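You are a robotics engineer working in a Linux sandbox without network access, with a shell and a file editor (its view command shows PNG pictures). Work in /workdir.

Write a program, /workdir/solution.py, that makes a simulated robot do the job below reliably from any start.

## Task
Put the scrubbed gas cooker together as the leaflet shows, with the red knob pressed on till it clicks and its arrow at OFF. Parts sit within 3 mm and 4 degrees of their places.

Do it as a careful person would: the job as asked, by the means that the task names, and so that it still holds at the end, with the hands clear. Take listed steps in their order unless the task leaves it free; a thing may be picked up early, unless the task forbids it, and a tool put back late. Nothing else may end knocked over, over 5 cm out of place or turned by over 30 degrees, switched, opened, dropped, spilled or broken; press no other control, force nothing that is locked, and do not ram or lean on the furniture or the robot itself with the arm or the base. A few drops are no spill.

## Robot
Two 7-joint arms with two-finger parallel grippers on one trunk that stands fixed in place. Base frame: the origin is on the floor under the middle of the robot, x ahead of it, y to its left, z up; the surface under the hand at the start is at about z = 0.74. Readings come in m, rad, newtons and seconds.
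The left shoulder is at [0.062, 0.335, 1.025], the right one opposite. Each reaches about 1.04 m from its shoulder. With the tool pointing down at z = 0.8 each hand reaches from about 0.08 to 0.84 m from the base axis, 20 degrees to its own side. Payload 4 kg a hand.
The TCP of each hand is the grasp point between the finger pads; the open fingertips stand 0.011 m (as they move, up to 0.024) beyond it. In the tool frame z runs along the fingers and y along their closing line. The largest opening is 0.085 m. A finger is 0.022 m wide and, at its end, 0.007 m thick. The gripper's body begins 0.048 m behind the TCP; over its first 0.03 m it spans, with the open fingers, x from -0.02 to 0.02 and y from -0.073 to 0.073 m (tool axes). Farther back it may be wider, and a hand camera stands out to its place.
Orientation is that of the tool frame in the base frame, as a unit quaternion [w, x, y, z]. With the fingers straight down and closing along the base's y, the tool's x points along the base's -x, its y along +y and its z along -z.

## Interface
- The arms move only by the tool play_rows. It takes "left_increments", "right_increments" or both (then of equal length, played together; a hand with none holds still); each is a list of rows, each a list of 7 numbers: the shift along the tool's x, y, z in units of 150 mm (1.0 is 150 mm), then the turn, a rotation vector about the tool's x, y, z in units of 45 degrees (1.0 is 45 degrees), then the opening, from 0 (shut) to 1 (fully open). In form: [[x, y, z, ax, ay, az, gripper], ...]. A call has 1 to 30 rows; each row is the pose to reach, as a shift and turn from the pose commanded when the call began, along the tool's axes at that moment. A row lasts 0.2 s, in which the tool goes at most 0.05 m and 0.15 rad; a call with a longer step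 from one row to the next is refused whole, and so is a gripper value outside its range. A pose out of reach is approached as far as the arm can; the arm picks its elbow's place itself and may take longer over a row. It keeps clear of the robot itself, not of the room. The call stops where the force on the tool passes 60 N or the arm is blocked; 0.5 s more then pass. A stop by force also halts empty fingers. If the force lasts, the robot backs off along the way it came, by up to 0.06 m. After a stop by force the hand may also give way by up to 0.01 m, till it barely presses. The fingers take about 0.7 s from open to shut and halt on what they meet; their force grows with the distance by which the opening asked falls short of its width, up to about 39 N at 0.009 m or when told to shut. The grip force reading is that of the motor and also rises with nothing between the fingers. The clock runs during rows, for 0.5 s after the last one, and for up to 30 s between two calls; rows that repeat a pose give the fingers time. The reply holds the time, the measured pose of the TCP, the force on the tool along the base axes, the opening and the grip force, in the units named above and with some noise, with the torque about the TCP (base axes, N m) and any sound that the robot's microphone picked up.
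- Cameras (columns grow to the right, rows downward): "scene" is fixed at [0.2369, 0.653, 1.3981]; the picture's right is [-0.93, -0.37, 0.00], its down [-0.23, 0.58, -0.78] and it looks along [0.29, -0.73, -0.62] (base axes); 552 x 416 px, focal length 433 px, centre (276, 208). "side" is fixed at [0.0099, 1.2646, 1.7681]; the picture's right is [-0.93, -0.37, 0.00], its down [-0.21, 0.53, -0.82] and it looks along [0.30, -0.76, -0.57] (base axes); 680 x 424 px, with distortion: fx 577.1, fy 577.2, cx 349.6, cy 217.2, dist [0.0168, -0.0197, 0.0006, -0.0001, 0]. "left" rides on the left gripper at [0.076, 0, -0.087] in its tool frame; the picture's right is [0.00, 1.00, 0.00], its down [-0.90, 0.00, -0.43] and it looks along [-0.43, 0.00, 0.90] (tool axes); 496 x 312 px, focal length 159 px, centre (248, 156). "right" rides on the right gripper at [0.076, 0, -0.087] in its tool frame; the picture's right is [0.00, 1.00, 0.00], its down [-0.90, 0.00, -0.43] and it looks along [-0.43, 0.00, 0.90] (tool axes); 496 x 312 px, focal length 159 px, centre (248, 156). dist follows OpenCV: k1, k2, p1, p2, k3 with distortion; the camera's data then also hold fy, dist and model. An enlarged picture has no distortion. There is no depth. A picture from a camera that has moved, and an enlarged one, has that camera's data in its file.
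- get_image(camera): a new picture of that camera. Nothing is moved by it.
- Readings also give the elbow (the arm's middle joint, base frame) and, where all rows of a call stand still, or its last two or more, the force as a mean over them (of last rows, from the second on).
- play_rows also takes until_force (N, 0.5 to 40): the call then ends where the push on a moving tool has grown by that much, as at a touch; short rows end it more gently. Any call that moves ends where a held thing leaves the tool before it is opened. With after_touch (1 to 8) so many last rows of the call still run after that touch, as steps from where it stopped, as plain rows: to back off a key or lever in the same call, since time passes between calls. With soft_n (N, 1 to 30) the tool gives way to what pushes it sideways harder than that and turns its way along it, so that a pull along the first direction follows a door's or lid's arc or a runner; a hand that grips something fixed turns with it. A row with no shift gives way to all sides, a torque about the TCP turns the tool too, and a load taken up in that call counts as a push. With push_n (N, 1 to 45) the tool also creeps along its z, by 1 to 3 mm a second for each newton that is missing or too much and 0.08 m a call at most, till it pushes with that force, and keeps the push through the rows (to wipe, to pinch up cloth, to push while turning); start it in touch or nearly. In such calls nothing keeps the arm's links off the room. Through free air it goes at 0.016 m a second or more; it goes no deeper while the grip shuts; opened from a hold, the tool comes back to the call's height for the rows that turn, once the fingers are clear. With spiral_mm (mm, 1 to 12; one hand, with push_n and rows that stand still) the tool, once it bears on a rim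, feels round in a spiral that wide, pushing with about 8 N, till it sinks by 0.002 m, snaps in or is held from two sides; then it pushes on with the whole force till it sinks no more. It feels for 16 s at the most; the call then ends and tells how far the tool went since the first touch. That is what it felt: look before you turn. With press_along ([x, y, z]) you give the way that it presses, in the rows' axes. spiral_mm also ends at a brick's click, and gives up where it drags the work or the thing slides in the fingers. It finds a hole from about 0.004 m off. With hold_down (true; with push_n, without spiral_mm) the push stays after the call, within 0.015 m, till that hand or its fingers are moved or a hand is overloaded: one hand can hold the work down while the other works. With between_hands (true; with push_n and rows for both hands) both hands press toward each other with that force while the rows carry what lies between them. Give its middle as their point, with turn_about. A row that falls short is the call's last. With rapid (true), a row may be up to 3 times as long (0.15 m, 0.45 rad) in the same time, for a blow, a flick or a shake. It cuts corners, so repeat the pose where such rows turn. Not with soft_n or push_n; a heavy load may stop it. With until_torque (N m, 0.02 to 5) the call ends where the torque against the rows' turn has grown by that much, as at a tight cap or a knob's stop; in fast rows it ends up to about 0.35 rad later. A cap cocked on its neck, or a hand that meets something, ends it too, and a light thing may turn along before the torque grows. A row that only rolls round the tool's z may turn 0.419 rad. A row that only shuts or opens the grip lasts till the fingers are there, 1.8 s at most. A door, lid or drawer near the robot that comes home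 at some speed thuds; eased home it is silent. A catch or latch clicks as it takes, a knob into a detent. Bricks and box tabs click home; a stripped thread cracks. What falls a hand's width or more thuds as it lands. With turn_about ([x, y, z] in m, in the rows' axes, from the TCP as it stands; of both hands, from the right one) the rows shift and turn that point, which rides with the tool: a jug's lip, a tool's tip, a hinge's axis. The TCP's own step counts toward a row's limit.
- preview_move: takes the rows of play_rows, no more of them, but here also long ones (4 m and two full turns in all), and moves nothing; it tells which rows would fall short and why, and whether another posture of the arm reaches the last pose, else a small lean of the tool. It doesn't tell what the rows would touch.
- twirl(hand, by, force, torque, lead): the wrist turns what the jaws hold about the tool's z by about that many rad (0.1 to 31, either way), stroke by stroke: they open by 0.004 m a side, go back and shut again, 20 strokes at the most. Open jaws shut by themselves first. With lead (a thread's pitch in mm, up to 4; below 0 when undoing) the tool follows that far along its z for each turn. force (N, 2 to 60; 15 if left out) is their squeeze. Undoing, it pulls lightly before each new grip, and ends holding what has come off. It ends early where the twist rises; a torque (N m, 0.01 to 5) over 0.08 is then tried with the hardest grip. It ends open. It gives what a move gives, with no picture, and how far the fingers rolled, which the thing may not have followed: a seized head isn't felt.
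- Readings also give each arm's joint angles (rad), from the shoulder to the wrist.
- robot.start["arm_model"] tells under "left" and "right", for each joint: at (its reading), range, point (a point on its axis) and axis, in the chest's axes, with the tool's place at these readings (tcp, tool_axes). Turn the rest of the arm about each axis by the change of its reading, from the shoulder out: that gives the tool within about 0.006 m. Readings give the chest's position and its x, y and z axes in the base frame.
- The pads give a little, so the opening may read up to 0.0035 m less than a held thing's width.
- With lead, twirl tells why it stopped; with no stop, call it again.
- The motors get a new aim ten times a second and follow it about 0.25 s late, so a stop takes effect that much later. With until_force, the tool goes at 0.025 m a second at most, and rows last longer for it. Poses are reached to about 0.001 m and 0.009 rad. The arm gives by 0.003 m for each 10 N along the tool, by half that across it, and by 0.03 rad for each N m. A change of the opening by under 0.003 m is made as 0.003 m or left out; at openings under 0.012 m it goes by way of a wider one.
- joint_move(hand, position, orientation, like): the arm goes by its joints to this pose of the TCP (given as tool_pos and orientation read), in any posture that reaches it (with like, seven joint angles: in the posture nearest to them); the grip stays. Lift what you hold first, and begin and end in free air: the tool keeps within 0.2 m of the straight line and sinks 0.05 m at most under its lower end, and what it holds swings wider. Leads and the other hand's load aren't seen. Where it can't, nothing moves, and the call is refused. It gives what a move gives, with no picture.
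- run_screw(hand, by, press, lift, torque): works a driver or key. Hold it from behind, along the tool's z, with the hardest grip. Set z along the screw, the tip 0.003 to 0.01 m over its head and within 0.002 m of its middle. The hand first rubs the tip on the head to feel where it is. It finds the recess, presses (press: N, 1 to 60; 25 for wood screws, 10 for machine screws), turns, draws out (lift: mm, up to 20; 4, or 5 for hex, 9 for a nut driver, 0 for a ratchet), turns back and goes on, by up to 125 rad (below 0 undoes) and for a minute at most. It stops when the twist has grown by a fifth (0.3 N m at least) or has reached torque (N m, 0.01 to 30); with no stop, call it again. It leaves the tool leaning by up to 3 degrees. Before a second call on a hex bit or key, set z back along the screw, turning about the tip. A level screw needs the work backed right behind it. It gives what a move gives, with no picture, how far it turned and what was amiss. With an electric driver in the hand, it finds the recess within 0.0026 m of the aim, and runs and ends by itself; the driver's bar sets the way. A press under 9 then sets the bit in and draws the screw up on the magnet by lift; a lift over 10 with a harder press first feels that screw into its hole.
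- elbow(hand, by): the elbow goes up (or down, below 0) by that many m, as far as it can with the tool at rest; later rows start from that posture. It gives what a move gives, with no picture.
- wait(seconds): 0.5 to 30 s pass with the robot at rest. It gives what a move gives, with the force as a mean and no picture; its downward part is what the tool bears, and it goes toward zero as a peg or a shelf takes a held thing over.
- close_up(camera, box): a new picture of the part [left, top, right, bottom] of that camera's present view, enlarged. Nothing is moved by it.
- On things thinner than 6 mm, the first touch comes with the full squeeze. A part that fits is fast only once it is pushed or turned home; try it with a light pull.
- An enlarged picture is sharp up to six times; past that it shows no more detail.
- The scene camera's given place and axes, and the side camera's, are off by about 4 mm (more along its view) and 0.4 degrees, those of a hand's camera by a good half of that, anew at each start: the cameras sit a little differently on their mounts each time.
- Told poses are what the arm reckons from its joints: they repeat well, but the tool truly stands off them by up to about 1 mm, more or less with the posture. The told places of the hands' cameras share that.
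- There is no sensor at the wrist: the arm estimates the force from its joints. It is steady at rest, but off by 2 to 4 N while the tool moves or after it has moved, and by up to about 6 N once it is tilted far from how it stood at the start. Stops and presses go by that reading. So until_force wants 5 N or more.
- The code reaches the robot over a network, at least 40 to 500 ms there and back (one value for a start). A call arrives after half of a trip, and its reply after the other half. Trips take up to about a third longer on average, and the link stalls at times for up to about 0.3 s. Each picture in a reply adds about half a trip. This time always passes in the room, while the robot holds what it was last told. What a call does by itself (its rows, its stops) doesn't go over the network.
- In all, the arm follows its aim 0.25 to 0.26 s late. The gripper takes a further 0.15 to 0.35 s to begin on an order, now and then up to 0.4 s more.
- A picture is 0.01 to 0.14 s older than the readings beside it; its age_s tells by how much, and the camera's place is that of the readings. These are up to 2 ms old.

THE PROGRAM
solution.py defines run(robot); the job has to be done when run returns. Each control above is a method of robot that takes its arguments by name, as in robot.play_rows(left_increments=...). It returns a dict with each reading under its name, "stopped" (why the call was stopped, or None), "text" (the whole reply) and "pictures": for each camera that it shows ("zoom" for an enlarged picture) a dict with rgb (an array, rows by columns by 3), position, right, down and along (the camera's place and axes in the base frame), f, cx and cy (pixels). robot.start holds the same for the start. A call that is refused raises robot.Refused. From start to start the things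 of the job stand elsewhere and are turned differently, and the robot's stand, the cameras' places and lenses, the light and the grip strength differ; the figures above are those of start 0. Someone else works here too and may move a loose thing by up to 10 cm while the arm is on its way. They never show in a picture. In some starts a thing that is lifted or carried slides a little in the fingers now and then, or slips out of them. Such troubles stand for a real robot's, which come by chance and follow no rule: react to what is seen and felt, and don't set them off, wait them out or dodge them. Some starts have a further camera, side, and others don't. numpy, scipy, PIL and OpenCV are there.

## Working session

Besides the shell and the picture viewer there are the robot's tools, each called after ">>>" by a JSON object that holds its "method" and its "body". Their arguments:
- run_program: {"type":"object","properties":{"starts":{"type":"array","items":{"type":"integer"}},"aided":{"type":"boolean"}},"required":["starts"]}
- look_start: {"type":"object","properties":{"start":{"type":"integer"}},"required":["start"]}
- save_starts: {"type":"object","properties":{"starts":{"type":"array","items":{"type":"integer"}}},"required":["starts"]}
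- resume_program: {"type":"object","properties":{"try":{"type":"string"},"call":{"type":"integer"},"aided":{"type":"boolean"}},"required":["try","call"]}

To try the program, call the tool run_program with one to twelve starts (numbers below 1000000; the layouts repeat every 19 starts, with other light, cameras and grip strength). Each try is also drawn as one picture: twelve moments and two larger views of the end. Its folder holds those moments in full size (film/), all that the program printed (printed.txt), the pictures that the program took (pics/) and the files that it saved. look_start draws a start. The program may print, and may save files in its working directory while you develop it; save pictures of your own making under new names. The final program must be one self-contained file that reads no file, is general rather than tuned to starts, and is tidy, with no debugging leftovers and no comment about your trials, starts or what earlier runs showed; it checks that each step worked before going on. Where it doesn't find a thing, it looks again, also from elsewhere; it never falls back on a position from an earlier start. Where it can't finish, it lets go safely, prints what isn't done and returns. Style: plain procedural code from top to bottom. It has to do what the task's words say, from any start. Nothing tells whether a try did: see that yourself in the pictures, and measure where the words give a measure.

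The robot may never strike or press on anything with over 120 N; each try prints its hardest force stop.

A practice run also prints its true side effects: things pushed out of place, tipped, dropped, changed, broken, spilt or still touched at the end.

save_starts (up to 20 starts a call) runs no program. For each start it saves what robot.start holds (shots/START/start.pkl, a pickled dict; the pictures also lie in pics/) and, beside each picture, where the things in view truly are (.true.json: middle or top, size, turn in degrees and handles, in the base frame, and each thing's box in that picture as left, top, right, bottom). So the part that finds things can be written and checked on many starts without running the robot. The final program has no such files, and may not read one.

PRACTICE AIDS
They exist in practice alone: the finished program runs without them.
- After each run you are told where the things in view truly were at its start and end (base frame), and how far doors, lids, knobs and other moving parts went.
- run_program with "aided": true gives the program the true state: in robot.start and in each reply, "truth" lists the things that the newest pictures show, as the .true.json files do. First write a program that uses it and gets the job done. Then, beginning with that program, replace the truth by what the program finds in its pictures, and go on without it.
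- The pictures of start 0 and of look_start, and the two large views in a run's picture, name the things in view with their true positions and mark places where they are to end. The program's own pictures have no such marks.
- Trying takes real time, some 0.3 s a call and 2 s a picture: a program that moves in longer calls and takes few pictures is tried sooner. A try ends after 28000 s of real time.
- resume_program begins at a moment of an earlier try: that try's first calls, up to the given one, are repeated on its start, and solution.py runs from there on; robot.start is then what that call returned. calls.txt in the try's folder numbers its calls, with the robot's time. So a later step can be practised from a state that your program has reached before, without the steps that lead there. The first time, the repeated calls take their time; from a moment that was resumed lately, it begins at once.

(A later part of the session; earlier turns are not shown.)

```bash
cd /workdir && cat src/2_vision.py src/3_motion.py
```

```text
# ---------------------------------------------------------------- pictures

REACHES = (5, 4, 2.5, 2, 1.5, 1, 1, 0.7, 0.5, 0.5)      # how far an edge is looked for, round by round


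def camera_pose(picture):
    axes = np.array([picture["right"], picture["down"], picture["along"]]).T
    return frame(Rotation.from_matrix(axes).as_matrix(), 1000 * np.array(picture["position"]))


def make_view(hand, picture, tool=None):
    """A picture with its camera's true pose, the tool's pose and the shape of the hand when it was taken."""
    own = state[hand]
    tool = camera_pose(picture) @ np.linalg.inv(own["told mount"]) if tool is None else tool
    return {"hand": hand, "tool": tool, "camera": tool @ own["mount"], "f": picture["f"],
            "centre": np.array([picture["cx"], picture["cy"]]) - 0.5, "size": np.array(picture["rgb"].shape[1::-1]),
            "image": 100 * np.sqrt(picture["rgb"].astype(np.float32) / 255), "gripper": hand_shape(width_of(hand))}


def planned_view(hand, tool):
    """What the hand's whole picture would cover with the tool at this pose."""
    return make_view(hand, state["robot"].start["pictures"][hand], tool)


def look(hand, point=None, radius=0):
    """A new picture from the hand's camera, enlarged to the ball of this radius round the point."""
    if point is not None:
        whole = planned_view(hand, tool_pose(hand))
        local = to_local(whole["camera"], point)
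        half = whole["f"] * radius * np.linalg.norm(local) / local[2] ** 2
        half = whole["size"] * max(half / whole["size"][1], 1 / 12)
        if local[2] > 0 and half[1] < 0.45 * whole["size"][1]:
            middle = np.clip(project(whole, point), half, whole["size"] - half)
            box = [int(round(v)) for v in (*(middle - half), *(middle + half))]
            return make_view(hand, state["robot"].close_up(camera=hand, box=box)["pictures"]["zoom"])
    return make_view(hand, state["robot"].get_image(camera=hand)["pictures"][hand])


def look_at(hand, name, pose, margin):
    return [look(hand, to_base(pose, centre), radius + margin) for centre, radius in SHAPES[name]["spots"]]


def project(view, points):
    local = to_local(view["camera"], points)
    return view["f"] * local[..., :2] / np.maximum(local[..., 2:], 1) + view["centre"]


def pixels_per_mm(view, point):
    return view["f"] / max(to_local(view["camera"], point)[2], 1)


def sample(image, pixels):
    """Bilinear values of an image at an array of pixel positions; zero outside."""
    flat = np.asarray(pixels, np.float32).reshape(-1, 2)
    padded = np.vstack([flat, np.zeros((1024 - len(flat) % 1024, 2), np.float32)]).reshape(-1, 1024, 2)
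    values = cv2.remap(image, padded, None, cv2.INTER_LINEAR).reshape(padded.size // 2, -1)
    return values[:len(flat)].reshape(*pixels.shape[:-1], values.shape[1])


def in_picture(view, points):
    pixels = project(view, points)
    return ((pixels > 3) & (pixels < view["size"] - 4)).all(axis=-1)


def in_sight(view, shape, pose, points, others, margin=0):
    """Which points of a shape show in a view, past the shape itself, the hand and the other things."""
    eye = view["camera"][:3, 3]
    seen = in_picture(view, points) & ~hidden_by(shape, pose, points, eye, -0.25)
    if shape["rings"]:
        seen &= ~hidden_by(view["gripper"], view["tool"], points, eye, 0.3 + margin)
    for name, other_pose in others.items():
        if name == "body":
            seen &= ~hidden_by(SHAPES[name], shifted(other_pose, -3 * UP), points, eye, 1.2)
        elif name != "table":
            seen &= ~hidden_by(SHAPES[name], other_pose, points, eye, margin)
    return seen


def visible_edges(view, shape, pose, others, key="edges"):
    """Points and directions, in the base frame, of the shape's edges that show in a view."""
    eye = to_local(pose, view["camera"][:3, 3])
    edges = [shape[key]]
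    for radius, z0, z1 in shape["walls"]:
        if np.hypot(*eye[:2]) > 2 * radius:
            for side in (1, -1):
                a = np.arctan2(eye[1], eye[0]) + side * np.arccos(radius / np.hypot(*eye[:2]))
                edges.append(line(*[(radius * np.cos(a), radius * np.sin(a), z) for z in (z0, z1)], 1.5))
    edges = np.vstack(edges)
    points, directions = to_base(pose, edges[:, :3]), edges[:, 3:] @ pose[:3, :3].T
    rays = points - view["camera"][:3, 3]
    rays /= np.linalg.norm(rays, axis=1, keepdims=True)
    across = np.cross(rays, directions)
    seen = (np.linalg.norm(across, axis=1) > 0.37) & in_sight(view, shape, pose, points, others)
    if shape["dull"]:
        seen &= ~np.all([hidden_by(shape, pose, points + 120 * rays + side * across, view["camera"][:3, 3], 0)
                         for side in (0.5, -0.5)], axis=0)
    return points[seen], directions[seen]


def edge_field(view, shrink):
    """The picture's edges, shrunk by a factor, as strength times cosine and sine of twice their direction."""
    if shrink not in view:
        image = cv2.GaussianBlur(view["image"], (0, 0), 0.55 * shrink)
        gx, gy = (cv2.Sobel(image, cv2.CV_32F, *order) * shrink / 8 for order in ((1, 0), (0, 1)))
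        field = np.dstack([(gy * gy - gx * gx).sum(axis=2), -2 * (gx * gy).sum(axis=2)])
        power = np.linalg.norm(field, axis=2, keepdims=True) + 1e-6
        view[shrink] = cv2.GaussianBlur(field / (power + 3 * np.sqrt(power)), (0, 0), 0.6 * shrink)
    return view[shrink]


def tone_match(view, tone, points):
    """How well, from 0 to 1, the picture has this tone at each point, judged against the table's colour."""
    colour = (sample(view["image"], project(view, points)) / state[view["hand"]]["table colour"]) ** 2 + 0.02
    red, green, blue = np.moveaxis(colour, -1, 0)
    measure = {"black": np.minimum((0.72 - red) / 0.2, (1.6 - red / blue) / 0.2),
               "red": np.minimum((red / green - 1.15) / 0.2, (1.5 - green / blue) / 0.2),
               "brass": (green / blue - 1.2) / 0.25}[tone]
    return measure.clip(0, 1)


def sweep(view, shape, pose, shifts, step, others):
    """Score, for each of many shifts of a pose about this step apart, how well the picture agrees."""
    scores = np.ones(len(shifts))
    skin = to_base(pose, shape["skin"])
    skin = skin[in_sight(view, shape, pose, skin, others)]
    if len(skin):
        scores = tone_match(view, shape["tone"], skin[::len(skin) // 16 + 1] + shifts[:, None]).mean(axis=1)
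    points, directions = visible_edges(view, shape, pose, others, "outline")
    likely = np.flatnonzero(scores > 0.3)
    if len(points) < 15:
        return 0 * scores
    points, directions = points[::len(points) // 150 + 1], directions[::len(points) // 150 + 1]
    field = edge_field(view, max(1, round(0.8 * step * pixels_per_mm(view, to_base(pose, shape["centre"])))))
    agreement = np.zeros(len(shifts))
    for batch in np.array_split(likely, len(likely) // 2000 + 1):
        moved = points + shifts[batch, None]
        pixels = project(view, moved)
        dx, dy = np.moveaxis(project(view, moved + directions) - pixels, -1, 0)
        cosine, sine = np.moveaxis(sample(field, pixels), -1, 0)
        agreement[batch] = ((cosine * (dx * dx - dy * dy) + sine * 2 * dx * dy) / (dx * dx + dy * dy + 1e-9)).mean(1)
    return scores * agreement


def level_grid(reach, step):
    ticks = np.arange(-reach, reach + 0.01, step)
    return np.array([(x, y, 0) for x in ticks for y in ticks])


def best_of(views, shape, poses, shifts, step, others):
    """The best match among these poses, each tried at all the shifts."""
    scores = np.array([sum(sweep(view, shape, pose, shifts, step, others) for view in views) for pose in poses])
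    which, shift = np.unravel_index(scores.argmax(), scores.shape)
    return shifted(poses[which], shifts[shift])


def nearest_edges(view, pixels, normals, reach):
    """Offset along each normal to the picture's most telling edge within reach, and its strength from 0 to 1."""
    if "smooth" not in view:
        view["smooth"] = cv2.GaussianBlur(view["image"], (0, 0), 0.8)
        view["grain"] = np.median(np.linalg.norm(np.diff(view["smooth"], axis=0), axis=2))
    offsets = np.arange(-np.ceil(reach) - 1.5, np.ceil(reach) + 1.6, 0.5)
    track = pixels[:, None] + offsets[:, None] * normals[:, None]
    aside = (normals[:, ::-1] * (1, -1))[:, None]
    profile = sum(sample(view["smooth"], (track + k * aside).clip(0, view["size"] - 1)) for k in (-1.2, 0, 1.2)) / 3
    slope = np.linalg.norm(profile[:, 3:] - profile[:, :-3], axis=2) / 1.5
    before, here, after, offsets = slope[:, :-2], slope[:, 1:-1], slope[:, 2:], offsets[2:-3] + 0.25
    merit = ((here >= before) & (here > after)) * here * np.exp(-0.5 * (offsets / (0.6 * reach)) ** 2)
    pick = np.arange(len(pixels)), merit.argmax(axis=1)
    fine = 0.25 * (before - after)[pick] / np.minimum((before - 2 * here + after)[pick], -1e-6)
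    strength = ((here[pick] - 1.5 * view["grain"]) / 2.5).clip(0, 1) * (merit[pick] > 0)
    return offsets[pick[1]] + fine.clip(-0.5, 0.5), strength


def fit(views, shape, pose, spread, others, axes=np.eye(3), reaches=REACHES):
    """Move a pose till the shape's edges lie on those of the pictures. spread tells how far it may be off,
    along and about the axes. Gives the pose and the share of its edges that the worst picture confirms."""
    stiffness = 1 / np.r_[spread[:3], np.radians(spread[3:])] ** 2
    moved = np.zeros(6)
    for reach in reaches:
        matrix, pull, shares = np.diag(stiffness), -stiffness * moved, []
        centre = to_base(pose, shape["centre"])
        for view in views:
            points, directions = visible_edges(view, shape, pose, others)
            if len(points) < 15:
                continue
            pixels, scale = project(view, points), pixels_per_mm(view, points.mean(axis=0))
            normals = (project(view, points + 0.1 * directions) - pixels)[:, ::-1] * (-1, 1)
            normals /= np.linalg.norm(normals, axis=1, keepdims=True) + 1e-9
            offset, strength = nearest_edges(view, pixels, normals, max(reach * scale, 1.5))
            weight = strength / (1 + (offset / (0.35 * reach * scale + 0.4)) ** 2) ** 2 / (0.5 + (0.4 * scale) ** 2)
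            weight *= min(1, 60 / len(points))
            slope = np.stack([((project(view, points + 0.1 * e) - pixels) * normals).sum(axis=1) / 0.1
                              for e in np.eye(3)], axis=1)
            jacobian = np.c_[slope @ axes, np.cross(points - centre, slope) @ axes]
            matrix += jacobian.T @ (weight[:, None] * jacobian)
            pull += jacobian.T @ (weight * offset)
            shares.append(np.mean(np.minimum(2 * strength, 1) * (np.abs(offset) < 0.3 * scale + 0.4)))
        step = np.linalg.solve(matrix, pull)
        moved += step
        pose = shifted(turned(pose, Rotation.from_rotvec(axes @ step[3:]).as_matrix(), centre), axes @ step[:3])
    return pose, min(shares, default=0) * min(1, 1.3 * skin_match(views[-1], shape, pose, others))


def measure(views, shape, pose, spread, others, axes=np.eye(3), tries=12):
    """Fit a shape from several first guesses within the spread, till one of them is well confirmed."""
    chance, centre, results = np.random.default_rng(0), to_base(pose, shape["centre"]), []
    for attempt in range(tries):
        off = chance.normal(size=6) * spread * (attempt > 1)
        turn = Rotation.from_rotvec(axes @ off[3:], degrees=True).as_matrix()
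        guess = shifted(turned(pose, turn, centre), axes @ off[:3])
        results.append(fit(views, shape, guess, spread, others, axes, REACHES[2 * (attempt == 0):]))
        if attempt and max(quality for _, quality in results) > 0.75:
            break
    return max(results, key=lambda result: result[1])


def skin_match(view, shape, pose, others):
    skin = to_base(pose, shape["skin"])
    skin = skin[in_sight(view, shape, pose, skin, others, 3)]
    return tone_match(view, shape["tone"], skin).mean() if len(skin) > 4 else 1.0


def all_but(*names):
    return {name: pose for name, pose in things.items() if name not in names}


def spins_of(shape, pose, step, span=180):
    """The pose turned about the shape's own axis in steps, as far as that changes its look."""
    half = min(shape["period"] / 2, span)
    return [pose @ frame(spin("z", angle)) for angle in np.arange(-half, half + 0.01, step)]


def arrow_ahead(view, pose):
    """The knob's pose, or that turned by half a turn, whichever has the white arrow where it shows."""
    return max((pose, pose @ frame(spin("z", 180))),
               key=lambda option: sample(view["image"], project(view, to_base(option, ARROW)))[:, 1:].sum())


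def on_ground(places):
    """The points on the table or on the cooker's top that lie under these places."""
    places = np.c_[places[:, :2], np.full(len(places), things["table"][2, 3] + 2)]
    if "body" in things:
        on_cooker = distance_to(SHAPES["body"], to_local(things["body"], places + 10 * UP)) < 0
        places[on_cooker, 2] = things["body"][2, 3]
    return places


def search(views, name):
    """Likely poses of a thing anywhere on the table or the cooker, the best first, each with its score."""
    shape, others, found = SHAPES[name], all_but(name), []
    step = 5.0 if name == "body" else 3.5
    for view in views:
        x, y = np.meshgrid(np.arange(280, 960, step), np.arange(-700, 700, step), indexing="ij")
        floor = things["table"][2, 3] + (BODY_HEIGHT if name == "body" else 2)
        places = np.c_[x.ravel(), y.ravel(), np.full(x.size, floor)]
        places = places if name == "body" else on_ground(places)
        rays = places - view["camera"][:3, 3]
        places = places[in_picture(view, places) & (np.hypot(rays[:, 0], rays[:, 1]) < -1.25 * rays[:, 2])]
        below = frame(position=(*view["camera"][:2, 3] + (40, 0), floor))
        poses = spins_of(shape, below, 4 if name == "body" else 30, 180 if name == "body" else 0)
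        scores = np.array([sweep(view, shape, pose, places - below[:3, 3], step, {}) for pose in poses])
        best = scores.max(axis=0)
        for _ in range(4):
            peak = best.argmax()
            pose = frame(poses[scores[:, peak].argmax()][:3, :3], places[peak])
            best[np.linalg.norm(places - places[peak], axis=1) < 25] = 0
            pose = best_of([view], shape, spins_of(shape, pose, 8, 0 if name == "body" else 180),
                           level_grid(6, 2), step, others)
            pose, _ = fit([view], shape, pose, (8, 8, 1, 0.01, 0.01, 10), others, reaches=(6, 5, 4, 3))
            found.append((sweep(view, shape, pose, np.zeros((1, 3)), 1, others)[0], pose))
    found.sort(key=lambda entry: -entry[0])
    return [(score, pose) for k, (score, pose) in enumerate(found)
            if all(np.linalg.norm(pose[:3, 3] - better[:3, 3]) > 15 for _, better in found[:k])]


# ---------------------------------------------------------------- motion

def tool_pose(hand):
    w, x, y, z = state["reading"][hand + "_orientation"]
    return frame(Rotation.from_quat([x, y, z, w]).as_matrix(), 1000 * np.array(state["reading"][hand + "_tool_pos"]))


def width_of(hand):
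    return 1000 * state["reading"][hand + "_width"]


def play(hand, poses, **options):
    """Run the tool through these poses, one a row. Tells whether the call was stopped."""
    own, start, rows = state[hand], tool_pose(hand), []
    for pose in poses:
        turn = Rotation.from_matrix(start[:3, :3].T @ pose[:3, :3]).as_rotvec(degrees=True)
        rows.append([*to_local(start, pose[:3, 3]) / 150, *turn / 45, own["opening"] / FULL_OPENING])
    reply = state["robot"].play_rows(**{hand + "_increments": np.array(rows).tolist()}, **options)
    state["reading"], load = reply, own["load"]
    state["clicked"] |= any("heard" in text and "snap" in text for text in reply["text"].splitlines())
    if load and load["sure"] and ("left the tool" in (reply["stopped"] or "") or width_of(hand) < 0.6 * load["width"]):
        load["sure"] = False
        raise RuntimeError(f"the {load['name']} slipped in the fingers")
    return bool(reply["stopped"])


def between(start, goal, share):
    """A pose part way to the goal; the hand never rolls through its backward heading."""
    (lean0, twist0), (lean1, twist1) = (swing_and_twist(pose[:3, :3] @ aim(0).T) for pose in (start, goal))
    lean = Rotation.from_rotvec(lean0 + share * (lean1 - lean0)).as_matrix()
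    return frame(spin("z", twist0 + share * (twist1 - twist0)) @ lean @ aim(0),
                 start[:3, 3] + share * (goal[:3, 3] - start[:3, 3]))


def move(hand, goal, step=30, **options):
    """Go straight to a pose, so many mm a row. Tells whether a touch (until_force) ended the move."""
    while True:
        start = tool_pose(hand)
        turn = 20 * Rotation.from_matrix(between(start, goal, 0.05)[:3, :3] @ start[:3, :3].T).magnitude()
        count = int(max(np.linalg.norm(goal[:3, 3] - start[:3, 3]) / step, turn / 0.11)) + 1
        shares = [k / count for k in range(1, min(count, 25) + 1)]
        if play(hand, [between(start, goal, share) for share in shares], **options):
            if "until_force" in options:
                return True
            raise RuntimeError(f"the {hand} arm was stopped on its way")
        if np.linalg.norm(tool_pose(hand)[:3, 3] - between(start, goal, shares[-1])[:3, 3]) > 25:
            raise RuntimeError(f"the {hand} arm fell short of its goal")
        if count <= 25:
            return False


def settle(hand, goal, within):
    """Trim the tool onto a nearby pose, heeding the level error most."""
    for _ in range(4):
        now = tool_pose(hand)
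        turn = Rotation.from_matrix(goal[:3, :3] @ now[:3, :3].T).magnitude()
        if np.linalg.norm((goal[:3, 3] - now[:3, 3]) * (1, 1, 0.4)) < within and turn < 0.012:
            return
        move(hand, goal, 10)
    if np.linalg.norm(goal[:3, 3] - tool_pose(hand)[:3, 3]) > 3:
        raise RuntimeError(f"the {hand} arm cannot reach its goal")


def set_opening(hand, opening):
    if opening != state[hand]["opening"]:
        state[hand]["opening"] = opening
        play(hand, [tool_pose(hand)])


def hand_clearance(hand, tool, enough=30):
    """Smallest gap between everything known and the hand with its load, at this pose of the tool."""
    load = state[hand]["load"]
    gap = clearance(hand_shape(round(width_of(hand))), tool, things, enough)
    return clearance(SHAPES[load["name"]], tool @ load["pose"], things, gap) if load else gap


def travel(hand, goal, opening=None, margin=20):
    """Go to a pose by rising as far as it takes to clear everything, crossing over, and sinking.
    The fingers take a new opening on the way over."""
    start, step = tool_pose(hand), 22 if state[hand]["load"] else 40
    for height in np.arange(min(start[2, 3], goal[2, 3]), 1100, 10):
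        first, last = (shifted(pose, max(height - pose[2, 3], 0) * UP) for pose in (start, goal))
        length = np.linalg.norm(last[:3, 3] - first[:3, 3])
        if all(hand_clearance(hand, between(first, last, share), margin + 1) > min(margin, 7 + length / 12)
               for share in np.linspace(0, 1, 4 + int(length / 25))):
            break
    if first[2, 3] > start[2, 3] + 3:
        move(hand, first, 15)
    state[hand]["opening"] = opening or state[hand]["opening"]
    move(hand, last, step)
    if last[2, 3] > goal[2, 3]:
        move(hand, goal, 15)


def shoulder_of(hand):
    return np.array([62.0, 335.0 * SIDE[hand], 1025.0])


def strain(hand, tool):
    """How awkward a pose of the tool is for the arm; infinite where it is out of reach."""
    to_wrist = tool[:3, 3] - 310 * tool[:3, 2] - shoulder_of(hand)
    stretch = np.linalg.norm(to_wrist)
    twist = swing_and_twist(tool[:3, :3] @ aim(0).T)[1]
    roll = abs(twist - bearing(to_wrist))
    backward = -tool[:2, 2] @ to_wrist[:2] / np.linalg.norm(to_wrist[:2])
    if not 275 < stretch < 715 or to_wrist[0] < 120 or max(roll, abs(twist)) > 150 or backward > 0.6:
        return np.inf
    return (max(stretch - 650, 0) / 40) ** 2 + (max(340 - stretch, 0) / 40) ** 2 + (roll / 110) ** 2


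def hands_for(point):
    """Both hands, the one with the nearer shoulder first."""
    return sorted(HANDS, key=lambda hand: -SIDE[hand] * point[1])


def nearest_hand(point):
    """The hand that is already at work near a point, or else the one on that side."""
    near = [hand for hand in HANDS if np.linalg.norm(tool_pose(hand)[:3, 3] - point) < 130]
    return (near + hands_for(point))[0]


def resting_pose(hand):
    return frame(aim(0, 15), (400, 420 * SIDE[hand], 1020))


def use(hand):
    """Make room for a hand by sending the other one to its resting place."""
    other = HANDS[hand == "left"]
    if np.linalg.norm(tool_pose(other)[:3, 3] - resting_pose(other)[:3, 3]) > 20:
        travel(other, resting_pose(other))


def get_ready(hand):
    """Note how the camera is mounted, and roll the hand so that the camera is on its far side."""
    mount = np.linalg.inv(tool_pose(hand)) @ camera_pose(state["robot"].start["pictures"][hand])
    state[hand] = {"told mount": mount, "mount": mount, "calibrated": False, "opening": FULL_OPENING, "load": None}


def unfold(hand):
    goal = resting_pose(hand)
    x, y, z, w = Rotation.from_matrix(goal[:3, :3]).as_quat()
    state["reading"] = state["robot"].joint_move(
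        hand=hand, position=(goal[:3, 3] / 1000).tolist(), orientation=[float(v) for v in (w, x, y, z)],
        like=[0, 0, 0, 2, 0, 0.9, 0])
```

```bash
cd /workdir && cat src/4_finding.py src/5_assembly.py
```

```text
# ---------------------------------------------------------------- finding things

LOOKOUTS = [(550, 260), (550, -260), (430, -380), (430, 380), (430, -100), (430, 100), (680, -330), (680, 330),
            (640, 0), (560, -520), (560, 520)]
LOOKOUT_HEIGHT = 400
CONFIRMED = 0.45        # share of a shape's edges that a picture has to confirm


def bring_camera(hand, eye):
    """Put the open hand's camera at this point, or as little above it as is safe, looking down."""
    use(hand)
    set_opening(hand, FULL_OPENING)
    options = []
    for rise in range(0, 121, 20):
        for heading in range(-60, 61, 20):
            for pitch in range(-5, 46, 10):
                rotation = aim(heading, pitch)
                tool = frame(rotation, eye + rise * UP - rotation @ state[hand]["mount"][:3, 3])
                options.append((strain(hand, tool) + ((pitch - 20) / 15) ** 2 + (heading / 60) ** 2 + rise / 15, tool))
    for cost, tool in sorted(options, key=first_of):
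        if cost < np.inf and hand_clearance(hand, tool) > 25:
            return travel(hand, tool)
    raise RuntimeError(f"the {hand} camera cannot get a view")


def calibrate(hand):
    """Correct the camera's mount by where the open fingertips show in its picture."""
    view = look(hand, to_base(tool_pose(hand), (0, 0, 5)), 38)
    tips, quality = fit([view], fingertip_shape(width_of(hand)), view["tool"], (2.5, 2.5, 2.5, 0.2, 0.2, 0.2), {},
                        view["tool"][:3, :3], (6, 5, 4, 3, 2, 1, 0.7, 0.5, 0.5))
    if quality > 0.9:
        state[hand].update(mount=np.linalg.inv(tips) @ view["camera"], calibrated=True)


def overview(place):
    """A whole picture from high above a place on the table."""
    hand = hands_for(place)[0]
    bring_camera(hand, np.array([place[0], place[1], things["table"][2, 3] + LOOKOUT_HEIGHT]))
    if not state[hand]["calibrated"]:
        calibrate(hand)
    view = look(hand)
    table = level_grid(150, 10) + (520, 300 * SIDE[hand], things["table"][2, 3])
    table = table[in_picture(view, table) & ~hidden_by(view["gripper"], view["tool"], table, view["camera"][:3, 3], 5)]
    state[hand].setdefault("table colour", np.median(sample(view["image"], project(view, table)), axis=0))
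    return view


def note(name, pose):
    """Take a new pose of a thing. The cooker and what sits on it shift together, and keep their heights."""
    if state["fitted"] and name in ("body", *state["fitted"]):
        change = frame(spin("z", yaw_of(pose) - yaw_of(things[name])))
        change[:2, 3] = (pose[:3, 3] - to_base(change, things[name][:3, 3]))[:2]
        for other in ("body", *state["fitted"]):
            things[other] = change @ things[other]
    else:
        things[name] = pose


def inspect(name, pose):
    """Measure a thing near this pose from two sides. Tells whether it is there."""
    shape, others, views, results = SHAPES[name], all_but(name), [], []
    centre = np.mean([to_base(pose, spot) for spot, _ in shape["spots"]], axis=0)
    hand = nearest_hand(centre)
    for side in sorted((-50, 50), key=lambda side: abs(centre[1] + side - tool_pose(hand)[1, 3])):
        bring_camera(hand, centre + (-20, side, 170))
        new = look_at(hand, name, pose, 10 if views else 22)
        if not views:
            pose = best_of(new, shape, spins_of(shape, pose, 4, 12), level_grid(16, 2), 2, others)
        pose, quality = measure(new, shape, pose, (2.5, 2.5, 2.5, 0.01, 0.01, 2.5), others)
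        if name == "red knob":
            pose, quality = measure(new, shape, arrow_ahead(new[0], pose), (1, 1, 1, 0.01, 0.01, 2), others)
        if quality < 0.75 and name not in ("body", *state["fitted"]):
            leaning, better = measure(new, shape, pose, (3, 3, 3, 5, 5, 3), others, tries=25)
            if better > quality + 0.2:
                pose, quality = leaning, better
        if quality < CONFIRMED:
            return False
        views += new
        results.append(pose)
    note(name, midway(*results, shape["centre"]))
    state["views"] = views
    return True


def candidates(views, name):
    """The search's best matches that do not lie inside something else."""
    return [pose for score, pose in search(views, name)
            if score > 0.25 and clearance(SHAPES[name], pose, all_but(name, "table", "body")) > -6][:3]


def locate(name):
    """Measure a thing where it was last seen; failing that, search for it from one lookout after another."""
    lookouts = list(LOOKOUTS)
    if name in things:
        if inspect(name, things[name]):
            return
        last = things[name][:2, 3]
        lookouts = [last.clip((430, -520), (680, 520))] + sorted(lookouts, key=lambda p: np.linalg.norm(p - last))
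    for place in lookouts:
        if any(inspect(name, pose) for pose in candidates([overview(place)], name)):
            return
    raise RuntimeError(f"the {name} was not found")


def survey():
    """Get a first idea of where everything is, and measure the cooker and with it the table's height."""
    views = [overview(place) for place in LOOKOUTS[:2]]
    for name in ("body", *PARTS):
        for pose in candidates(views, name)[:1]:
            things[name] = pose
    locate("body")
    things["table"] = frame(position=(0, 0, things["body"][2, 3] - BODY_HEIGHT))


# ---------------------------------------------------------------- the parts, in the leaflet's order
# seat: where the part's foot belongs on the body; guide: what it is lined up with; engages: how deep it goes in;
# slack: a part that stands less high than this is in; loose: its seat does not centre it well enough;
# at: the gripped spot, ahead, aside and up, in a frame that is turned about the part's axis by one of the turns;
# depth: how far the fingertips reach past that spot; floor: height that they must stay above;
# lean, pitches: of the fingers, sideways and ahead; width, opening: of the fingers, on the part and round it.

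PARTS = {
    "drip dish": dict(seat=(0, 0, 0), guide="body", engages=7, slack=3.3, at=(0, 71.9, 10.5), turns=[0],
                      depth=3.3, floor=0, lean=27, pitches=[0], width=4, opening=13),
    "mixing tube": dict(seat=(0, 0, -30), guide="body", engages=37, slack=5, at=(0, 0, 49), turns=[0],
                        depth=9, floor=39, pitches=[0, 10, 20, 30], width=55.5, opening=72),
    "brass flame ring": dict(seat=(0, 0, 21), guide="mixing tube", engages=7, slack=3.2, at=(0, 0, 11), turns=[0],
                             depth=7.5, floor=2, pitches=[0, 10, 20, 30], width=57.5, opening=72),
    "burner cap": dict(seat=(0, 0, 29.6), guide="brass flame ring", engages=10.4, slack=6.8, at=(0, 0, 13.5),
                       turns=[0], depth=5.5, floor=6, pitches=[0, 5, 10, 15, 20], width=39.5, opening=54),
    "pot stand": dict(seat=(0, 0, 0), guide="brass flame ring", engages=14, slack=5, loose=True, at=(0, 60.2, 55.7),
                      turns=[45], depth=13, floor=42, pitches=[0, 10, 20, 30], width=53.7, opening=63),
    "tea pan ring": dict(seat=(0, 0, 58), guide="pot stand", engages=10, slack=4, loose=True, at=(-21.5, 0, 6.5),
                         turns=[60], depth=4.8, floor=1.2, pitches=[0, 5, 10, 15], width=4, opening=12.5),
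    "red knob": dict(seat=(*SPINDLE, 0), guide="body", engages=11.7, slack=5, at=(0, 0, 20), turns=[90, -90],
                     depth=6, floor=13.3, pitches=[-10, 0, 10, 15, 20, 25], width=10.1, opening=25),
}
APPROACH = 40           # length of the last, straight way to a grip
TOUCH = 8               # force, in N, that counts as a touch


def seat_of(name):
    """The pose that a part has when it is in its place."""
    body, guide = things["body"], PARTS[name]["guide"]
    seat = frame(spin("z", yaw_of(body)), to_base(body, PARTS[name]["seat"]))
    if guide == "body":
        return seat
    return shifted(seat, things[guide][:3, 3] - to_base(body, PARTS[guide]["seat"]))


def is_seated(name):
    """Whether a part that has just been measured is in its place."""
    part, pose, shape = PARTS[name], things[name], SHAPES[name]
    if np.linalg.norm(pose[:3, 3] - seat_of(name)[:3, 3]) > 15:
        return False
    if part.get("loose"):
        locate(part["guide"])
    seat = seat_of(name)
    error = to_base(pose, shape["centre"]) - to_base(seat, shape["centre"])
    twist = abs(wrap(yaw_of(pose) - yaw_of(seat), shape["period"])) if shape["period"] else 0
    return (np.hypot(*error[:2]) < (1.8 if part.get("loose") else 5) and -6 < error[2] < part["slack"]
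            and tilt_of(pose) < 3 and twist < 3)


def alike(name, pose):
    """The poses in which a part looks just as it does in this one."""
    return [pose @ frame(spin("z", angle)) for angle in range(0, 360, SHAPES[name]["period"] or 15)]


# ---------------------------------------------------------------- picking up

def grips_of(name):
    """The ways to hold a part, as poses of the tool in the part's frame, each with its cost."""
    part = PARTS[name]
    ahead, aside, height = part["at"]
    for pitch in part["pitches"]:
        sine, cosine = np.sin(np.radians(abs(pitch))), np.cos(np.radians(pitch))
        depth = min(part["depth"], (height - part["floor"] - 11 * sine) / cosine)
        for side in (1, -1) if aside else (1,):
            grip = frame(spin("x", -side * part.get("lean", 0)) @ aim(0, pitch), (ahead, side * aside, height))
            for turn in part["turns"]:
                yield frame(spin("z", turn)) @ backed_off(grip, finger_reach(part["width"]) - depth), (pitch / 22) ** 2


def backed_off(tool, distance):
    return shifted(tool, -distance * tool[:3, 2])


def effort(hand, tool):
    return max(strain(hand, tool), strain(hand, shifted(tool, 70 * UP)))


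def clutter(name, tool):
    """How much the latest pictures show of edges, such as a tray's rim, where the fingertips would come down."""
    part, shape, pose = PARTS[name], SHAPES[name], things[name]
    half, tip = part["opening"] / 2, finger_reach(part["width"])
    points = to_base(tool, [(x, side * y, tip) for x in range(-12, 13, 2) for side in (1, -1)
                            for y in np.arange(half - 2, half + 13, 2)])
    if points[:, 2].min() > things["table"][2, 3] + 14:
        return 0
    points[:, 2] = things["table"][2, 3] + 11
    points = points[np.linalg.norm(points - pose[:3, 3], axis=1) > max(ring[1] for ring in shape["rings"]) + 2]
    shares = []
    for view in state["views"]:
        seen = in_sight(view, shape, pose, points, {}) & ~hidden_by(shape, pose, points, view["camera"][:3, 3], 3)
        shares += list(np.linalg.norm(sample(edge_field(view, 2), project(view, points[seen])), axis=1) > 0.4)
    return np.mean(shares) if shares else 0


def best_seat(hand, name, grip):
    """Among a part's equal poses in its place, the easiest for this hand and grip, with its cost."""
    return min(((effort(hand, seat @ grip), seat) for seat in alike(name, seat_of(name))), key=first_of)


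def plan_grip(name):
    """The hand and the grip that serve best both to pick a part up and to put it in its place."""
    options, opened = [], hand_shape(PARTS[name]["opening"])
    for grip, grip_cost in grips_of(name):
        seat_costs = {hand: best_seat(hand, name, grip)[0] for hand in HANDS}
        for pose in alike(name, things[name]):
            tool = pose @ grip
            failures = sum(np.abs(tool - other)[:3, :3].max() < 0.4 and np.linalg.norm((tool - other)[:3, 3]) < 30
                           for other in state["failed grips"])
            cost = grip_cost + 20 * clutter(name, tool) + 3 * failures
            options += [(cost + effort(hand, tool) + seat_costs[hand], hand, pose, grip) for hand in HANDS]
    for margin in (8, 2):
        for cost, hand, pose, grip in sorted(options, key=first_of):
            near = all_but(name, "table", *([] if clearance(SHAPES[name], pose, on_cooker(name)) > 3
                                            else on_cooker(name)))
            if cost < np.inf and clearance(opened, pose @ grip, all_but(name)) > -1 and all(
                    clearance(opened, backed_off(pose @ grip, back), near) > margin for back in (0, 20, APPROACH)):
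                things[name] = pose
                return hand, grip
    raise RuntimeError(f"there is no way to grip the {name}")


def on_cooker(but):
    return {name: things[name] for name in ("body", *state["fitted"]) if name != but}


def pick_up(name):
    """Grip a part that has just been measured, and give the hand that holds it."""
    part, (hand, grip) = PARTS[name], plan_grip(name)
    use(hand)
    travel(hand, backed_off(things[name] @ grip, APPROACH), part["opening"])
    pose, quality = measure(look_at(hand, name, things[name], 10), SHAPES[name], things[name],
                            (3, 3, 0.3, 0.01, 0.01, 3), all_but(name))
    if quality < CONFIRMED:
        raise RuntimeError(f"the {name} is no longer where it was")
    things[name], tool = pose, pose @ grip
    settle(hand, backed_off(tool, 22), 0.6)
    state["failed grips"].append(tool)
    move(hand, tool, 3, until_force=TOUCH)
    if np.linalg.norm(tool_pose(hand)[:3, 3] - tool[:3, 3]) > 2.5:
        raise RuntimeError(f"the fingers met something beside the {name}")
    set_opening(hand, 0)
    if abs(width_of(hand) - part["width"]) > 2.5:
        set_opening(hand, part["opening"])
        raise RuntimeError(f"the fingers did not close properly on the {name}")
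    state["failed grips"].pop()
    held = np.linalg.inv(tool_pose(hand)) @ things.pop(name)
    state[hand]["load"] = {"name": name, "width": width_of(hand), "pose": held, "came from": pose, "sure": True}
    move(hand, shifted(tool_pose(hand), 18 * UP), 6)
    measure_load(hand)
    return hand


# ---------------------------------------------------------------- putting in place

def measure_load(hand):
    """Measure how the part sits in the fingers, where it may have slid or turned."""
    load, tool = state[hand]["load"], tool_pose(hand)
    shape, pose = SHAPES[load["name"]], tool @ load["pose"]
    views = look_at(hand, load["name"], pose, 12)
    pose, quality = measure(views, shape, pose, (3, 1.5, 4, 1.5, 3, 1.5), {}, tool[:3, :3], tries=60)
    load["sure"] = quality > CONFIRMED
    if not load["sure"]:
        raise RuntimeError(f"the {load['name']} does not sit in the fingers as it should")
    load["pose"] = np.linalg.inv(tool) @ pose


def tool_over_seat(hand, height):
    """The pose of the tool that holds its part this high above the seat, turned as the hand stands now."""
    load = state[hand]["load"]
    return shifted(load["seat"], height * UP) @ np.linalg.inv(load["pose"])


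def guide_spot(name):
    """Centre and radius of the close picture of its guide by which a part is lined up."""
    guide = PARTS[name]["guide"]
    return min(((to_base(things[guide], centre), radius) for centre, radius in SHAPES[guide]["spots"]),
               key=lambda spot: np.linalg.norm(spot[0] - seat_of(name)[:3, 3]))


def staging_pose(hand):
    """A pose close to the seat from which the camera sees the guide past the held part."""
    load, options = state[hand]["load"], []
    name, guide = load["name"], PARTS[load["name"]]["guide"]
    centre, radius = guide_spot(name)
    for back in (0, 25, 50, 75):
        tool = tool_over_seat(hand, PARTS[name]["engages"] + 10)
        tool = shifted(tool, -back * spin("z", bearing(tool[:3, 0]))[:, 0])
        while hand_clearance(hand, tool) < 9:
            tool = shifted(tool, 5 * UP)
        view, counts = planned_view(hand, tool), []
        for others in ({**all_but(guide), name: tool @ load["pose"]}, {}):
            points, _ = visible_edges(view, SHAPES[guide], things[guide], others)
            counts.append((np.linalg.norm(points - centre, axis=1) < radius).sum())
        options.append((back / 200 - counts[0] / (counts[1] + 1) + strain(hand, tool) / 20, tool))
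    return min(options, key=first_of)[1]


def measure_guide(hand):
    """Measure the seat with the camera that also measures the held part, so that its errors cancel."""
    load = state[hand]["load"]
    name, guide = load["name"], PARTS[load["name"]]["guide"]
    centre, radius = guide_spot(name)
    others = {**all_but(guide), name: tool_pose(hand) @ load["pose"]}
    pose, quality = measure([look(hand, centre, radius + 8)], SHAPES[guide], things[guide],
                            (3, 3, 0.5, 0.01, 0.01, 0.01), others)
    if quality < CONFIRMED:
        raise RuntimeError(f"the {guide} is no longer where it was")
    note(guide, pose)
    load["seat"][:3, 3] = seat_of(name)[:3, 3]


def height_over_seat(hand):
    load = state[hand]["load"]
    return to_base(tool_pose(hand), load["pose"][:3, 3])[2] - load["seat"][2, 3]


def press(hand, force, **options):
    """Push the held part straight down."""
    tool = tool_pose(hand)
    play(hand, [tool] * 10, push_n=force, press_along=(-UP @ tool[:3, :3]).tolist(), **options)


def lower_into_seat(hand):
    """Line the held part up over its seat and lower it by feel. Tells whether it went home."""
    name = state[hand]["load"]["name"]
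    part = PARTS[name]
    travel(hand, tool_over_seat(hand, part["engages"] + 9))
    measure_load(hand)
    settle(hand, tool_over_seat(hand, part["engages"] + 5), 0.4)
    state["clicked"] = False
    move(hand, tool_over_seat(hand, -3), 2, until_force=TOUCH)
    if height_over_seat(hand) > max(part["slack"], part["engages"] / 2):
        press(hand, 10, spiral_mm=3)
    if name != "red knob":
        return height_over_seat(hand) < part["slack"]
    for force in (20, 30, 40):
        if not state["clicked"] and height_over_seat(hand) < part["engages"] - 3:
            press(hand, force)
    return state["clicked"]


def release(hand):
    """Open the fingers and draw them straight back."""
    load, state[hand]["load"] = state[hand]["load"], None
    things[load["name"]] = tool_pose(hand) @ load["pose"]
    set_opening(hand, PARTS[load["name"]]["opening"])
    move(hand, backed_off(tool_pose(hand), APPROACH), 6)


def put_in_place(hand):
    load = state[hand]["load"]
    name = load["name"]
    load["seat"] = best_seat(hand, name, np.linalg.inv(load["pose"]))[1]
    for _ in range(3):
        travel(hand, staging_pose(hand))
        measure_load(hand)
        measure_guide(hand)
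        if lower_into_seat(hand):
            release(hand)
            things[name] = load["seat"]
            return
        move(hand, tool_over_seat(hand, PARTS[name]["engages"] + 10), 5)
    raise RuntimeError(f"the {name} does not go into its seat")


def set_down(hand):
    """Put a held part back where it came from, giving it more room if it has shifted in the fingers."""
    load = state[hand]["load"]
    home = load["came from"] @ np.linalg.inv(load["pose"])
    if np.hypot(*(home - tool_pose(hand))[:2, 3]) > 25:
        room = 25 if load["sure"] else 25 + SHAPES[load["name"]]["radius"]
        move(hand, shifted(tool_pose(hand), room * UP), 8)
        travel(hand, shifted(home, room * UP), margin=room)
    move(hand, shifted(tool_pose(hand), (home[2, 3] - 3 - tool_pose(hand)[2, 3]) * UP), 3, until_force=TOUCH)
    release(hand)


def clear_hands():
    """Set down whatever is still held, note where anything fell, and lift both hands off the work."""
    state["reading"] = state["robot"].wait(seconds=1.5)
    for hand in HANDS:
        load = state[hand]["load"]
        if load and width_of(hand) > 1.5:
            set_down(hand)
        elif load:
            pose, state[hand]["load"] = tool_pose(hand) @ load["pose"], None
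            pose[:3, 3] = on_ground(pose[None, :3, 3])[0]
            if np.hypot(*(pose - seat_of(load["name"]))[:2, 3]) < 8:
                pose[2, 3] = seat_of(load["name"])[2, 3]
            things[load["name"]] = pose
        if hand_clearance(hand, tool_pose(hand)) < 20:
            move(hand, backed_off(tool_pose(hand), APPROACH), 6)


def fit_part(name):
    """Get one part into its place, starting afresh after any mishap. Tells whether it is there."""
    troubled = False
    for _ in range(6):
        try:
            if troubled:
                clear_hands()
                locate("body")
            troubled = False
            locate(name)
            if is_seated(name):
                things[name][2, 3] = seat_of(name)[2, 3]
                state["fitted"].append(name)
                return True
            put_in_place(pick_up(name))
        except RuntimeError as trouble:
            print(f"{name}: {trouble}")
            troubled = True
    return False


def run(robot):
    state.update(robot=robot, reading=robot.start, fitted=[], clicked=False)
    state["failed grips"] = []
    things.clear()
    things["table"] = frame(position=(0, 0, TABLE_HEIGHT))
    for hand in HANDS:
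        get_ready(hand)
    for hand in HANDS:
        unfold(hand)
    survey()
    for name in PARTS:
        if not fit_part(name):
            break
    clear_hands()
    for hand in HANDS:
        travel(hand, resting_pose(hand))
    missing = [name for name in PARTS if name not in state["fitted"]]
    print("Not in place: " + ", ".join(missing) if missing else "The cooker is assembled.")
```

```bash
cd /workdir && cat src/8_devlib.py src/9_log.py dev/ev.sh build.sh; ls runs | tail -20; ls dev
```

```text
TN={'body':'small cooker body','drip dish':'drip dish','mixing tube':'mixing tube','brass flame ring':'brass flame ring','burner cap':'burner cap','pot stand':'black pot stand','tea pan ring':'tea pan ring','red knob':'red flame knob'}
HH={'drip dish':7,'mixing tube':28.3,'brass flame ring':9.5,'burner cap':8.3,'pot stand':34,'tea pan ring':5,'red knob':13}
def true_pose(truth,name):
    for t in truth:
        if t['name']==TN[name]:
            c=1000*np.array(t['centre']);R=spin('z',t['yaw'])
            if name=='body': return frame(R,c+R@np.array([0,17.5,30]))
            return frame(R,c-UP*HH[name])
def overlay(view,items,scale=2,others={}):
    im=((view['image']/100)**2*255).clip(0,255).astype(np.uint8)[...,::-1]
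    im=cv2.resize(im,None,fx=scale,fy=scale,interpolation=cv2.INTER_CUBIC)
    for k,(shape,pose) in enumerate(items):
        shape=SHAPES[shape] if isinstance(shape,str) else shape
        p,_=visible_edges(view,shape,pose,others)
        for u in (project(view,p)+.5)*scale-.5:
            cv2.circle(im,(int(round(u[0]*8)),int(round(u[1]*8))),6,[(0,255,0),(255,0,255),(0,255,255)][k%3],-1,cv2.LINE_AA,3)
    return im
def sheet(ims,cols,path):
    ims=list(ims)
    while len(ims)%cols: ims.append(ims[0]*0)
    cv2.imwrite(path,np.vstack([np.hstack(ims[k:k+cols]) for k in range(0,len(ims),cols)]))


# ======== development logging
import pickle, traceback, sys, time as _t
np.set_printoptions(precision=1,suppress=True,linewidth=220)
_log=open('log.txt','w'); _truth={}; _ims=[]; _fits=[]
def L(*a): print('%6.1f'%state['reading']['time'],*a,file=_log,flush=True)
class Spy:
    def __init__(s,r): s.r=r; s.start=r.start; s.Refused=r.Refused; s.n=0
    def __getattr__(s,k):
        f=getattr(s.r,k)
        def g(**kw):
            s.n+=1
            r=f(**kw)
            _moved=False
            for t in r.get('truth') or []:
                o=_truth.get(t['name'])
                held=[state[h]['load']['name'] for h in HANDS if state.get(h) and state[h]['load']]
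                if o and t['name'] not in [TN[x] for x in held] and not (_moved and t['name'] in [TN[x] for x in state['fitted']]) and (np.abs(np.subtract(o['centre'],t['centre'])).max()>0.0025 or abs(o['tilt']-t['tilt'])>2):
                    _moved|=t['name']==TN['body']; L('   #%d TRUTH MOVED'%s.n,t['name'],o['centre'],'->',t['centre'],'yaw',o['yaw'],t['yaw'],'tilt',t['tilt'])
                _truth[t['name']]=t
                for h in HANDS:
                    ld=state.get(h) and state[h]['load']
                    if ld and TN[ld['name']]==t['name'] and h+'_tool_pos' in r:
                        w,x,y,z=r[h+'_orientation']; c=Rotation.from_quat([x,y,z,w]).inv().apply(1000*(np.array(t['centre'])-r[h+'_tool_pos']))
                        if 'tc' in ld and np.abs(c-ld['tc']).max()>2.5: L('   #%d SLID'%s.n,ld['name'],c-ld['tc'],'tilt',t['tilt'],'z',t['foot_top_z'],r[h+'_width'])
                        ld['tc']=c
            if 'left the tool' in (r.get('stopped') or ''): L('   DROP',[(state[h]['load']['name'],r[h+'_tool_pos'],_truth[TN[state[h]['load']['name']]]) for h in HANDS if state[h]['load']])
            heard=[x for x in r['text'].splitlines() if 'heard' in x]
            if r.get('stopped') or heard: L('   #%d'%s.n,k,{a:b for a,b in kw.items() if 'incr' not in a and a!='press_along'},'STOP:',(r.get('stopped') or '')[:100],heard, [r[h+'_wrist_force'] for h in HANDS if h+'_increments' in kw])
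            return r
        return g
def _err(name,pose):
    T=true_pose(list(_truth.values()),name)
    if T is None: return ''
    if name=='body': d=pose[:3,3]-T[:3,3]
    else: d=to_base(pose,UP*HH[name])-(T[:3,3]+UP*HH[name])
    return 'err %s yaw %.1f ttilt %s'%(d,wrap(yaw_of(pose)-yaw_of(T),SHAPES[name]['period'] or 1e-9),_truth[TN[name]]['tilt'])
_fit=fit; _measure=measure
def fit(*a,**k):
    r=_fit(*a,**k); who=sys._getframe(1).f_code.co_name
    return _logfit(who,*r,*a[:5]) if who=='calibrate' else r
def measure(*a,**k): return _logfit(sys._getframe(1).f_code.co_name,*_measure(*a,**k),*a[:5])
def _logfit(who,p,q,views,shape,pose,spread,others):
    name=([n for n in SHAPES if SHAPES[n] is shape]+['tips'])[0]
    c=shape['centre']
    L('  fit#%d'%len(_ims),who,views[-1]['hand'],name,'q=%.2f'%q,to_base(p,c),'moved',to_base(p,c)-to_base(pose,c),'%.1f'%Rotation.from_matrix(p[:3,:3]@pose[:3,:3].T).magnitude().__mul__(57.3),'tilt %.1f'%tilt_of(p),_err(name,p) if name in TN else '')
    im=overlay(views[-1],[(shape,p)],1,others); cv2.putText(im,'%d %s %s %.2f'%(len(_ims),who,name,q),(3,14),0,.5,(0,255,255),1)
    cv2.imwrite('f%03d.jpg'%len(_ims),im,[1,88]); _ims.append(1)
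    vs=[{k:(v if k!='image' else np.round((v/100)**2*255).astype(np.uint8)) for k,v in w.items() if k in('hand','tool','camera','f','centre','size','image')} for w in views]
    _fits.append(dict(who=who,name=name,views=vs,width=width_of(views[-1]['hand']),pose=pose,out=p,q=q,spread=spread,others=dict(others),colour=state[views[-1]['hand']].get('table colour'),truth=_truth.get(TN.get(name))))
    return p,q
def _trace(fn,after=None):
    f=globals()[fn]
    def g(*a,**k):
        try: r=f(*a,**k)
        except RuntimeError as e:
            L('!! #%d'%state['robot'].n,fn,e); raise
        L('#%d'%state['robot'].n,fn,[x for x in a if isinstance(x,str)],after(r,*a) if after else (r if isinstance(r,(bool,str,np.bool_)) else ''))
        return r
    globals()[fn]=g
def _g(r,name):
    t=things[name]@r[1]; return r[0],'heading %.0f lean %.0f'%(bearing(t[:3,0]),180-tilt_of(t)),'clutter %.2f'%clutter(name,t)
_trace('plan_grip',_g); _trace('pick_up',lambda r,n:'width %.1f force %s'%(width_of(r),state['reading'][r+'_finger_force'])); _trace('put_in_place'); _trace('locate'); _trace('clear_hands')
_trace('lower_into_seat',lambda r,h:(r,'height %.1f'%height_over_seat(h),'off',to_base(tool_pose(h),state[h]['load']['pose'][:3,3])[:2]-state[h]['load']['seat'][:2,3]))
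_trace('settle',lambda r,h,g,w:tool_pose(h)[:3,3]-g[:3,3])
_trace('is_seated',lambda r,n:(r,to_base(things[n],SHAPES[n]['centre'])-to_base(seat_of(n),SHAPES[n]['centre']),'tilt %.1f'%tilt_of(things[n])))
_trace('staging_pose',lambda r,h:r[:3,3]-tool_over_seat(h,0)[:3,3])
_trace('search',lambda r,*a:[(round(float(s),2),p[:3,3].round(),round(tilt_of(p))) for s,p in r[:3]])
_so=set_opening
def set_opening(hand,o):
    if o==0: e=tool_pose(hand)[:3,3]-state['failed grips'][-1][:3,3]; f=state['reading'][hand+'_wrist_force']
    _so(hand,o)
    if o==0: L('  close: off',e,f,'->',tool_pose(hand)[:3,3]-state['failed grips'][-1][:3,3],state['reading'][hand+'_wrist_force'])
_run=run
def run(robot):
    t=_t.time()
    try: _run(Spy(robot))
    except Exception: L(traceback.format_exc()); print('CRASH',traceback.format_exc()[-300:])
    L('real %.0f s cpu %.0f'%(_t.time()-t,_t.process_time())); pickle.dump(_fits,open('fits.pkl','wb'))
#!/bin/bash
# events of a run
for d in "$@"; do echo "== $d $(tail -1 $d/log.txt)"; grep -E "SLID|DROP|TRUTH|!!|Error|left the tool|limit|blocked|spiral" $d/log.txt | grep -v "burner cap.*0.852\]" | cut -c1-${W:-170} | head -${N:-14}; done
#!/bin/bash
cd /workdir
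if [ "$1" = final ]; then cat src/[1-5]_*.py > solution.py; else cat src/[1-5]_*.py src/8_devlib.py src/9_log.py > solution.py; fi
python3 -c "import ast;ast.parse(open('solution.py').read())" && wc -l solution.py
010_start17
011_start17
012_start17
013_start17
014_start1
014_start17
014_start2
014_start3
015_start10
015_start11
015_start12
015_start13
015_start16
015_start17
015_start4
015_start5
015_start6
015_start7
015_start8
015_start9
9_collect.py
arm.py
base0.py
ev.sh
fing.py
lib.py
m.png
m2.png
mont.py
o
refit.py
shapefit.py
sub.py
survey.py
t1.py
t_search.py
tri.py
x_lift.py
```

```bash
cd /workdir && dev/ev.sh runs/015_start9 runs/015_start10 runs/015_start5 runs/015_start11 runs/015_start17
```

```text
== runs/015_start9  432.4 real 720 s cpu 37
 201.0    #123 SLID burner cap [ 5.8 67.5 73.1] tilt 180 z [0.744, 0.761] 0.0
 201.0    DROP [('burner cap', [0.5715, -0.2491, 0.8427], {'name': 'burner cap', 'centre': [0.573, -0.319, 0.752], 'size': [0.04, 0.04, 0.017], 'yaw': 40.0, 'tilt': 180, 
 201.0    #123 play_rows {} STOP: stopped in row 4 (right hand): the held thing left the tool; the commanded pose is now the measured  [] [[-0.1, 0.4, 0.5]]
 203.1 !! #123 put_in_place the burner cap slipped in the fingers
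== runs/015_start10  382.8 real 677 s cpu 39
  58.0    #26 TRUTH MOVED drip dish [0.662, -0.287, 0.751] -> [0.663, -0.283, 0.751] yaw -91.0 -87.0 tilt 0
  60.9 !! #27 pick_up the drip dish slipped in the fingers
  62.9    DROP []
  62.9    #29 play_rows {} STOP: stopped in row 1 (right hand): the held thing left the tool; the commanded pose is now the measured  [] [[-3.2, 0.2, -1.2]]
  63.3 !! #29 clear_hands the right arm was stopped on its way
  86.8    #49 TRUTH MOVED drip dish [0.664, -0.285, 0.751] -> [0.664, -0.288, 0.751] yaw -87.0 -89.0 tilt 0
 199.7    #141 SLID burner cap [-29.5 -52.6  71.1] tilt 167 z [0.742, 0.77] 0.0
 199.7    DROP [('burner cap', [0.5342, -0.2673, 0.8509], {'name': 'burner cap', 'centre': [0.525, -0.21, 0.756], 'size': [0.04, 0.04, 0.017], 'yaw': 108.0, 'tilt': 167, 
 199.7    #141 play_rows {} STOP: stopped in row 5 (right hand): the held thing left the tool; the commanded pose is now the measured  [] [[-1.2, 1.1, -1.6]]
 201.6 !! #141 put_in_place the burner cap slipped in the fingers
 227.1    #166 TRUTH MOVED right cooker tray [0.626, -0.337, 0.745] -> [0.63, -0.339, 0.745] yaw -91.0 -91.0 tilt 0
== runs/015_start5  399.8 real 695 s cpu 35
  58.7    #25 TRUTH MOVED drip dish [0.72, -0.325, 0.751] -> [0.715, -0.327, 0.751] yaw -90.0 -93.0 tilt 0
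 146.8    DROP [('brass flame ring', [0.4869, -0.3566, 0.7819], {'name': 'brass flame ring', 'centre': [0.479, -0.352, 0.749], 'size': [0.058, 0.058, 0.019], 'yaw': 145.0
 146.8    #85 play_rows {} STOP: stopped in row 4 (right hand): the held thing left the tool; the commanded pose is now the measured  [] [[-1.0, -0.5, -0.3]]
 148.6 !! #85 pick_up the brass flame ring slipped in the fingers
 148.6    #86 SLID brass flame ring [ 0.4 16.1  2.5] tilt 0 z [0.74, 0.759] 0.0
 150.8    DROP []
 150.8    #87 play_rows {} STOP: stopped in row 1 (right hand): the held thing left the tool; the commanded pose is now the measured  [] [[-2.8, 0.6, 2.3]]
 151.4 !! #87 clear_hands the right arm was stopped on its way
 167.3    #100 TRUTH MOVED brass flame ring [0.495, -0.355, 0.749] -> [0.449, -0.281, 0.749] yaw 145.0 148.0 tilt 0
== runs/015_start11  578.1 real 972 s cpu 36
 443.1    #256 play_rows {'push_n': 10, 'spiral_mm': 3} STOP: stopped in row 10 (right hand): it sank and bears again, or is held from two sides; the commanded po [] [[-1
 475.5    #273 play_rows {'push_n': 10, 'spiral_mm': 3} STOP: stopped in row 10 (right hand): it sank and bears again, or is held from two sides; the commanded po [] [[-2
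 487.2 !! #274 put_in_place the red knob does not go into its seat
 500.6    #280 TRUTH MOVED red flame knob [0.565, 0.199, 0.759] -> [0.565, 0.201, 0.757] yaw -15.0 -15.0 tilt 0
== runs/015_start17 1107.2 real 1684 s cpu 437
  78.9    #32 TRUTH MOVED tea pan ring [0.702, 0.338, 0.749] -> [0.732, 0.334, 0.749] yaw -88.0 -89.0 tilt 0
 117.6    #53 TRUTH MOVED drip dish [0.82, -0.325, 0.751] -> [0.817, -0.328, 0.751] yaw -90.0 -93.0 tilt 0
 358.6 !! #221 plan_grip there is no way to grip the tea pan ring
 358.6 !! #221 pick_up there is no way to grip the tea pan ring
 506.4 !! #272 locate the body was not found
 640.1 !! #317 locate the body was not found
 785.8 !! #368 locate the body was not found
 943.3 !! #418 locate the body was not found
1097.4 !! #466 locate the body was not found
```

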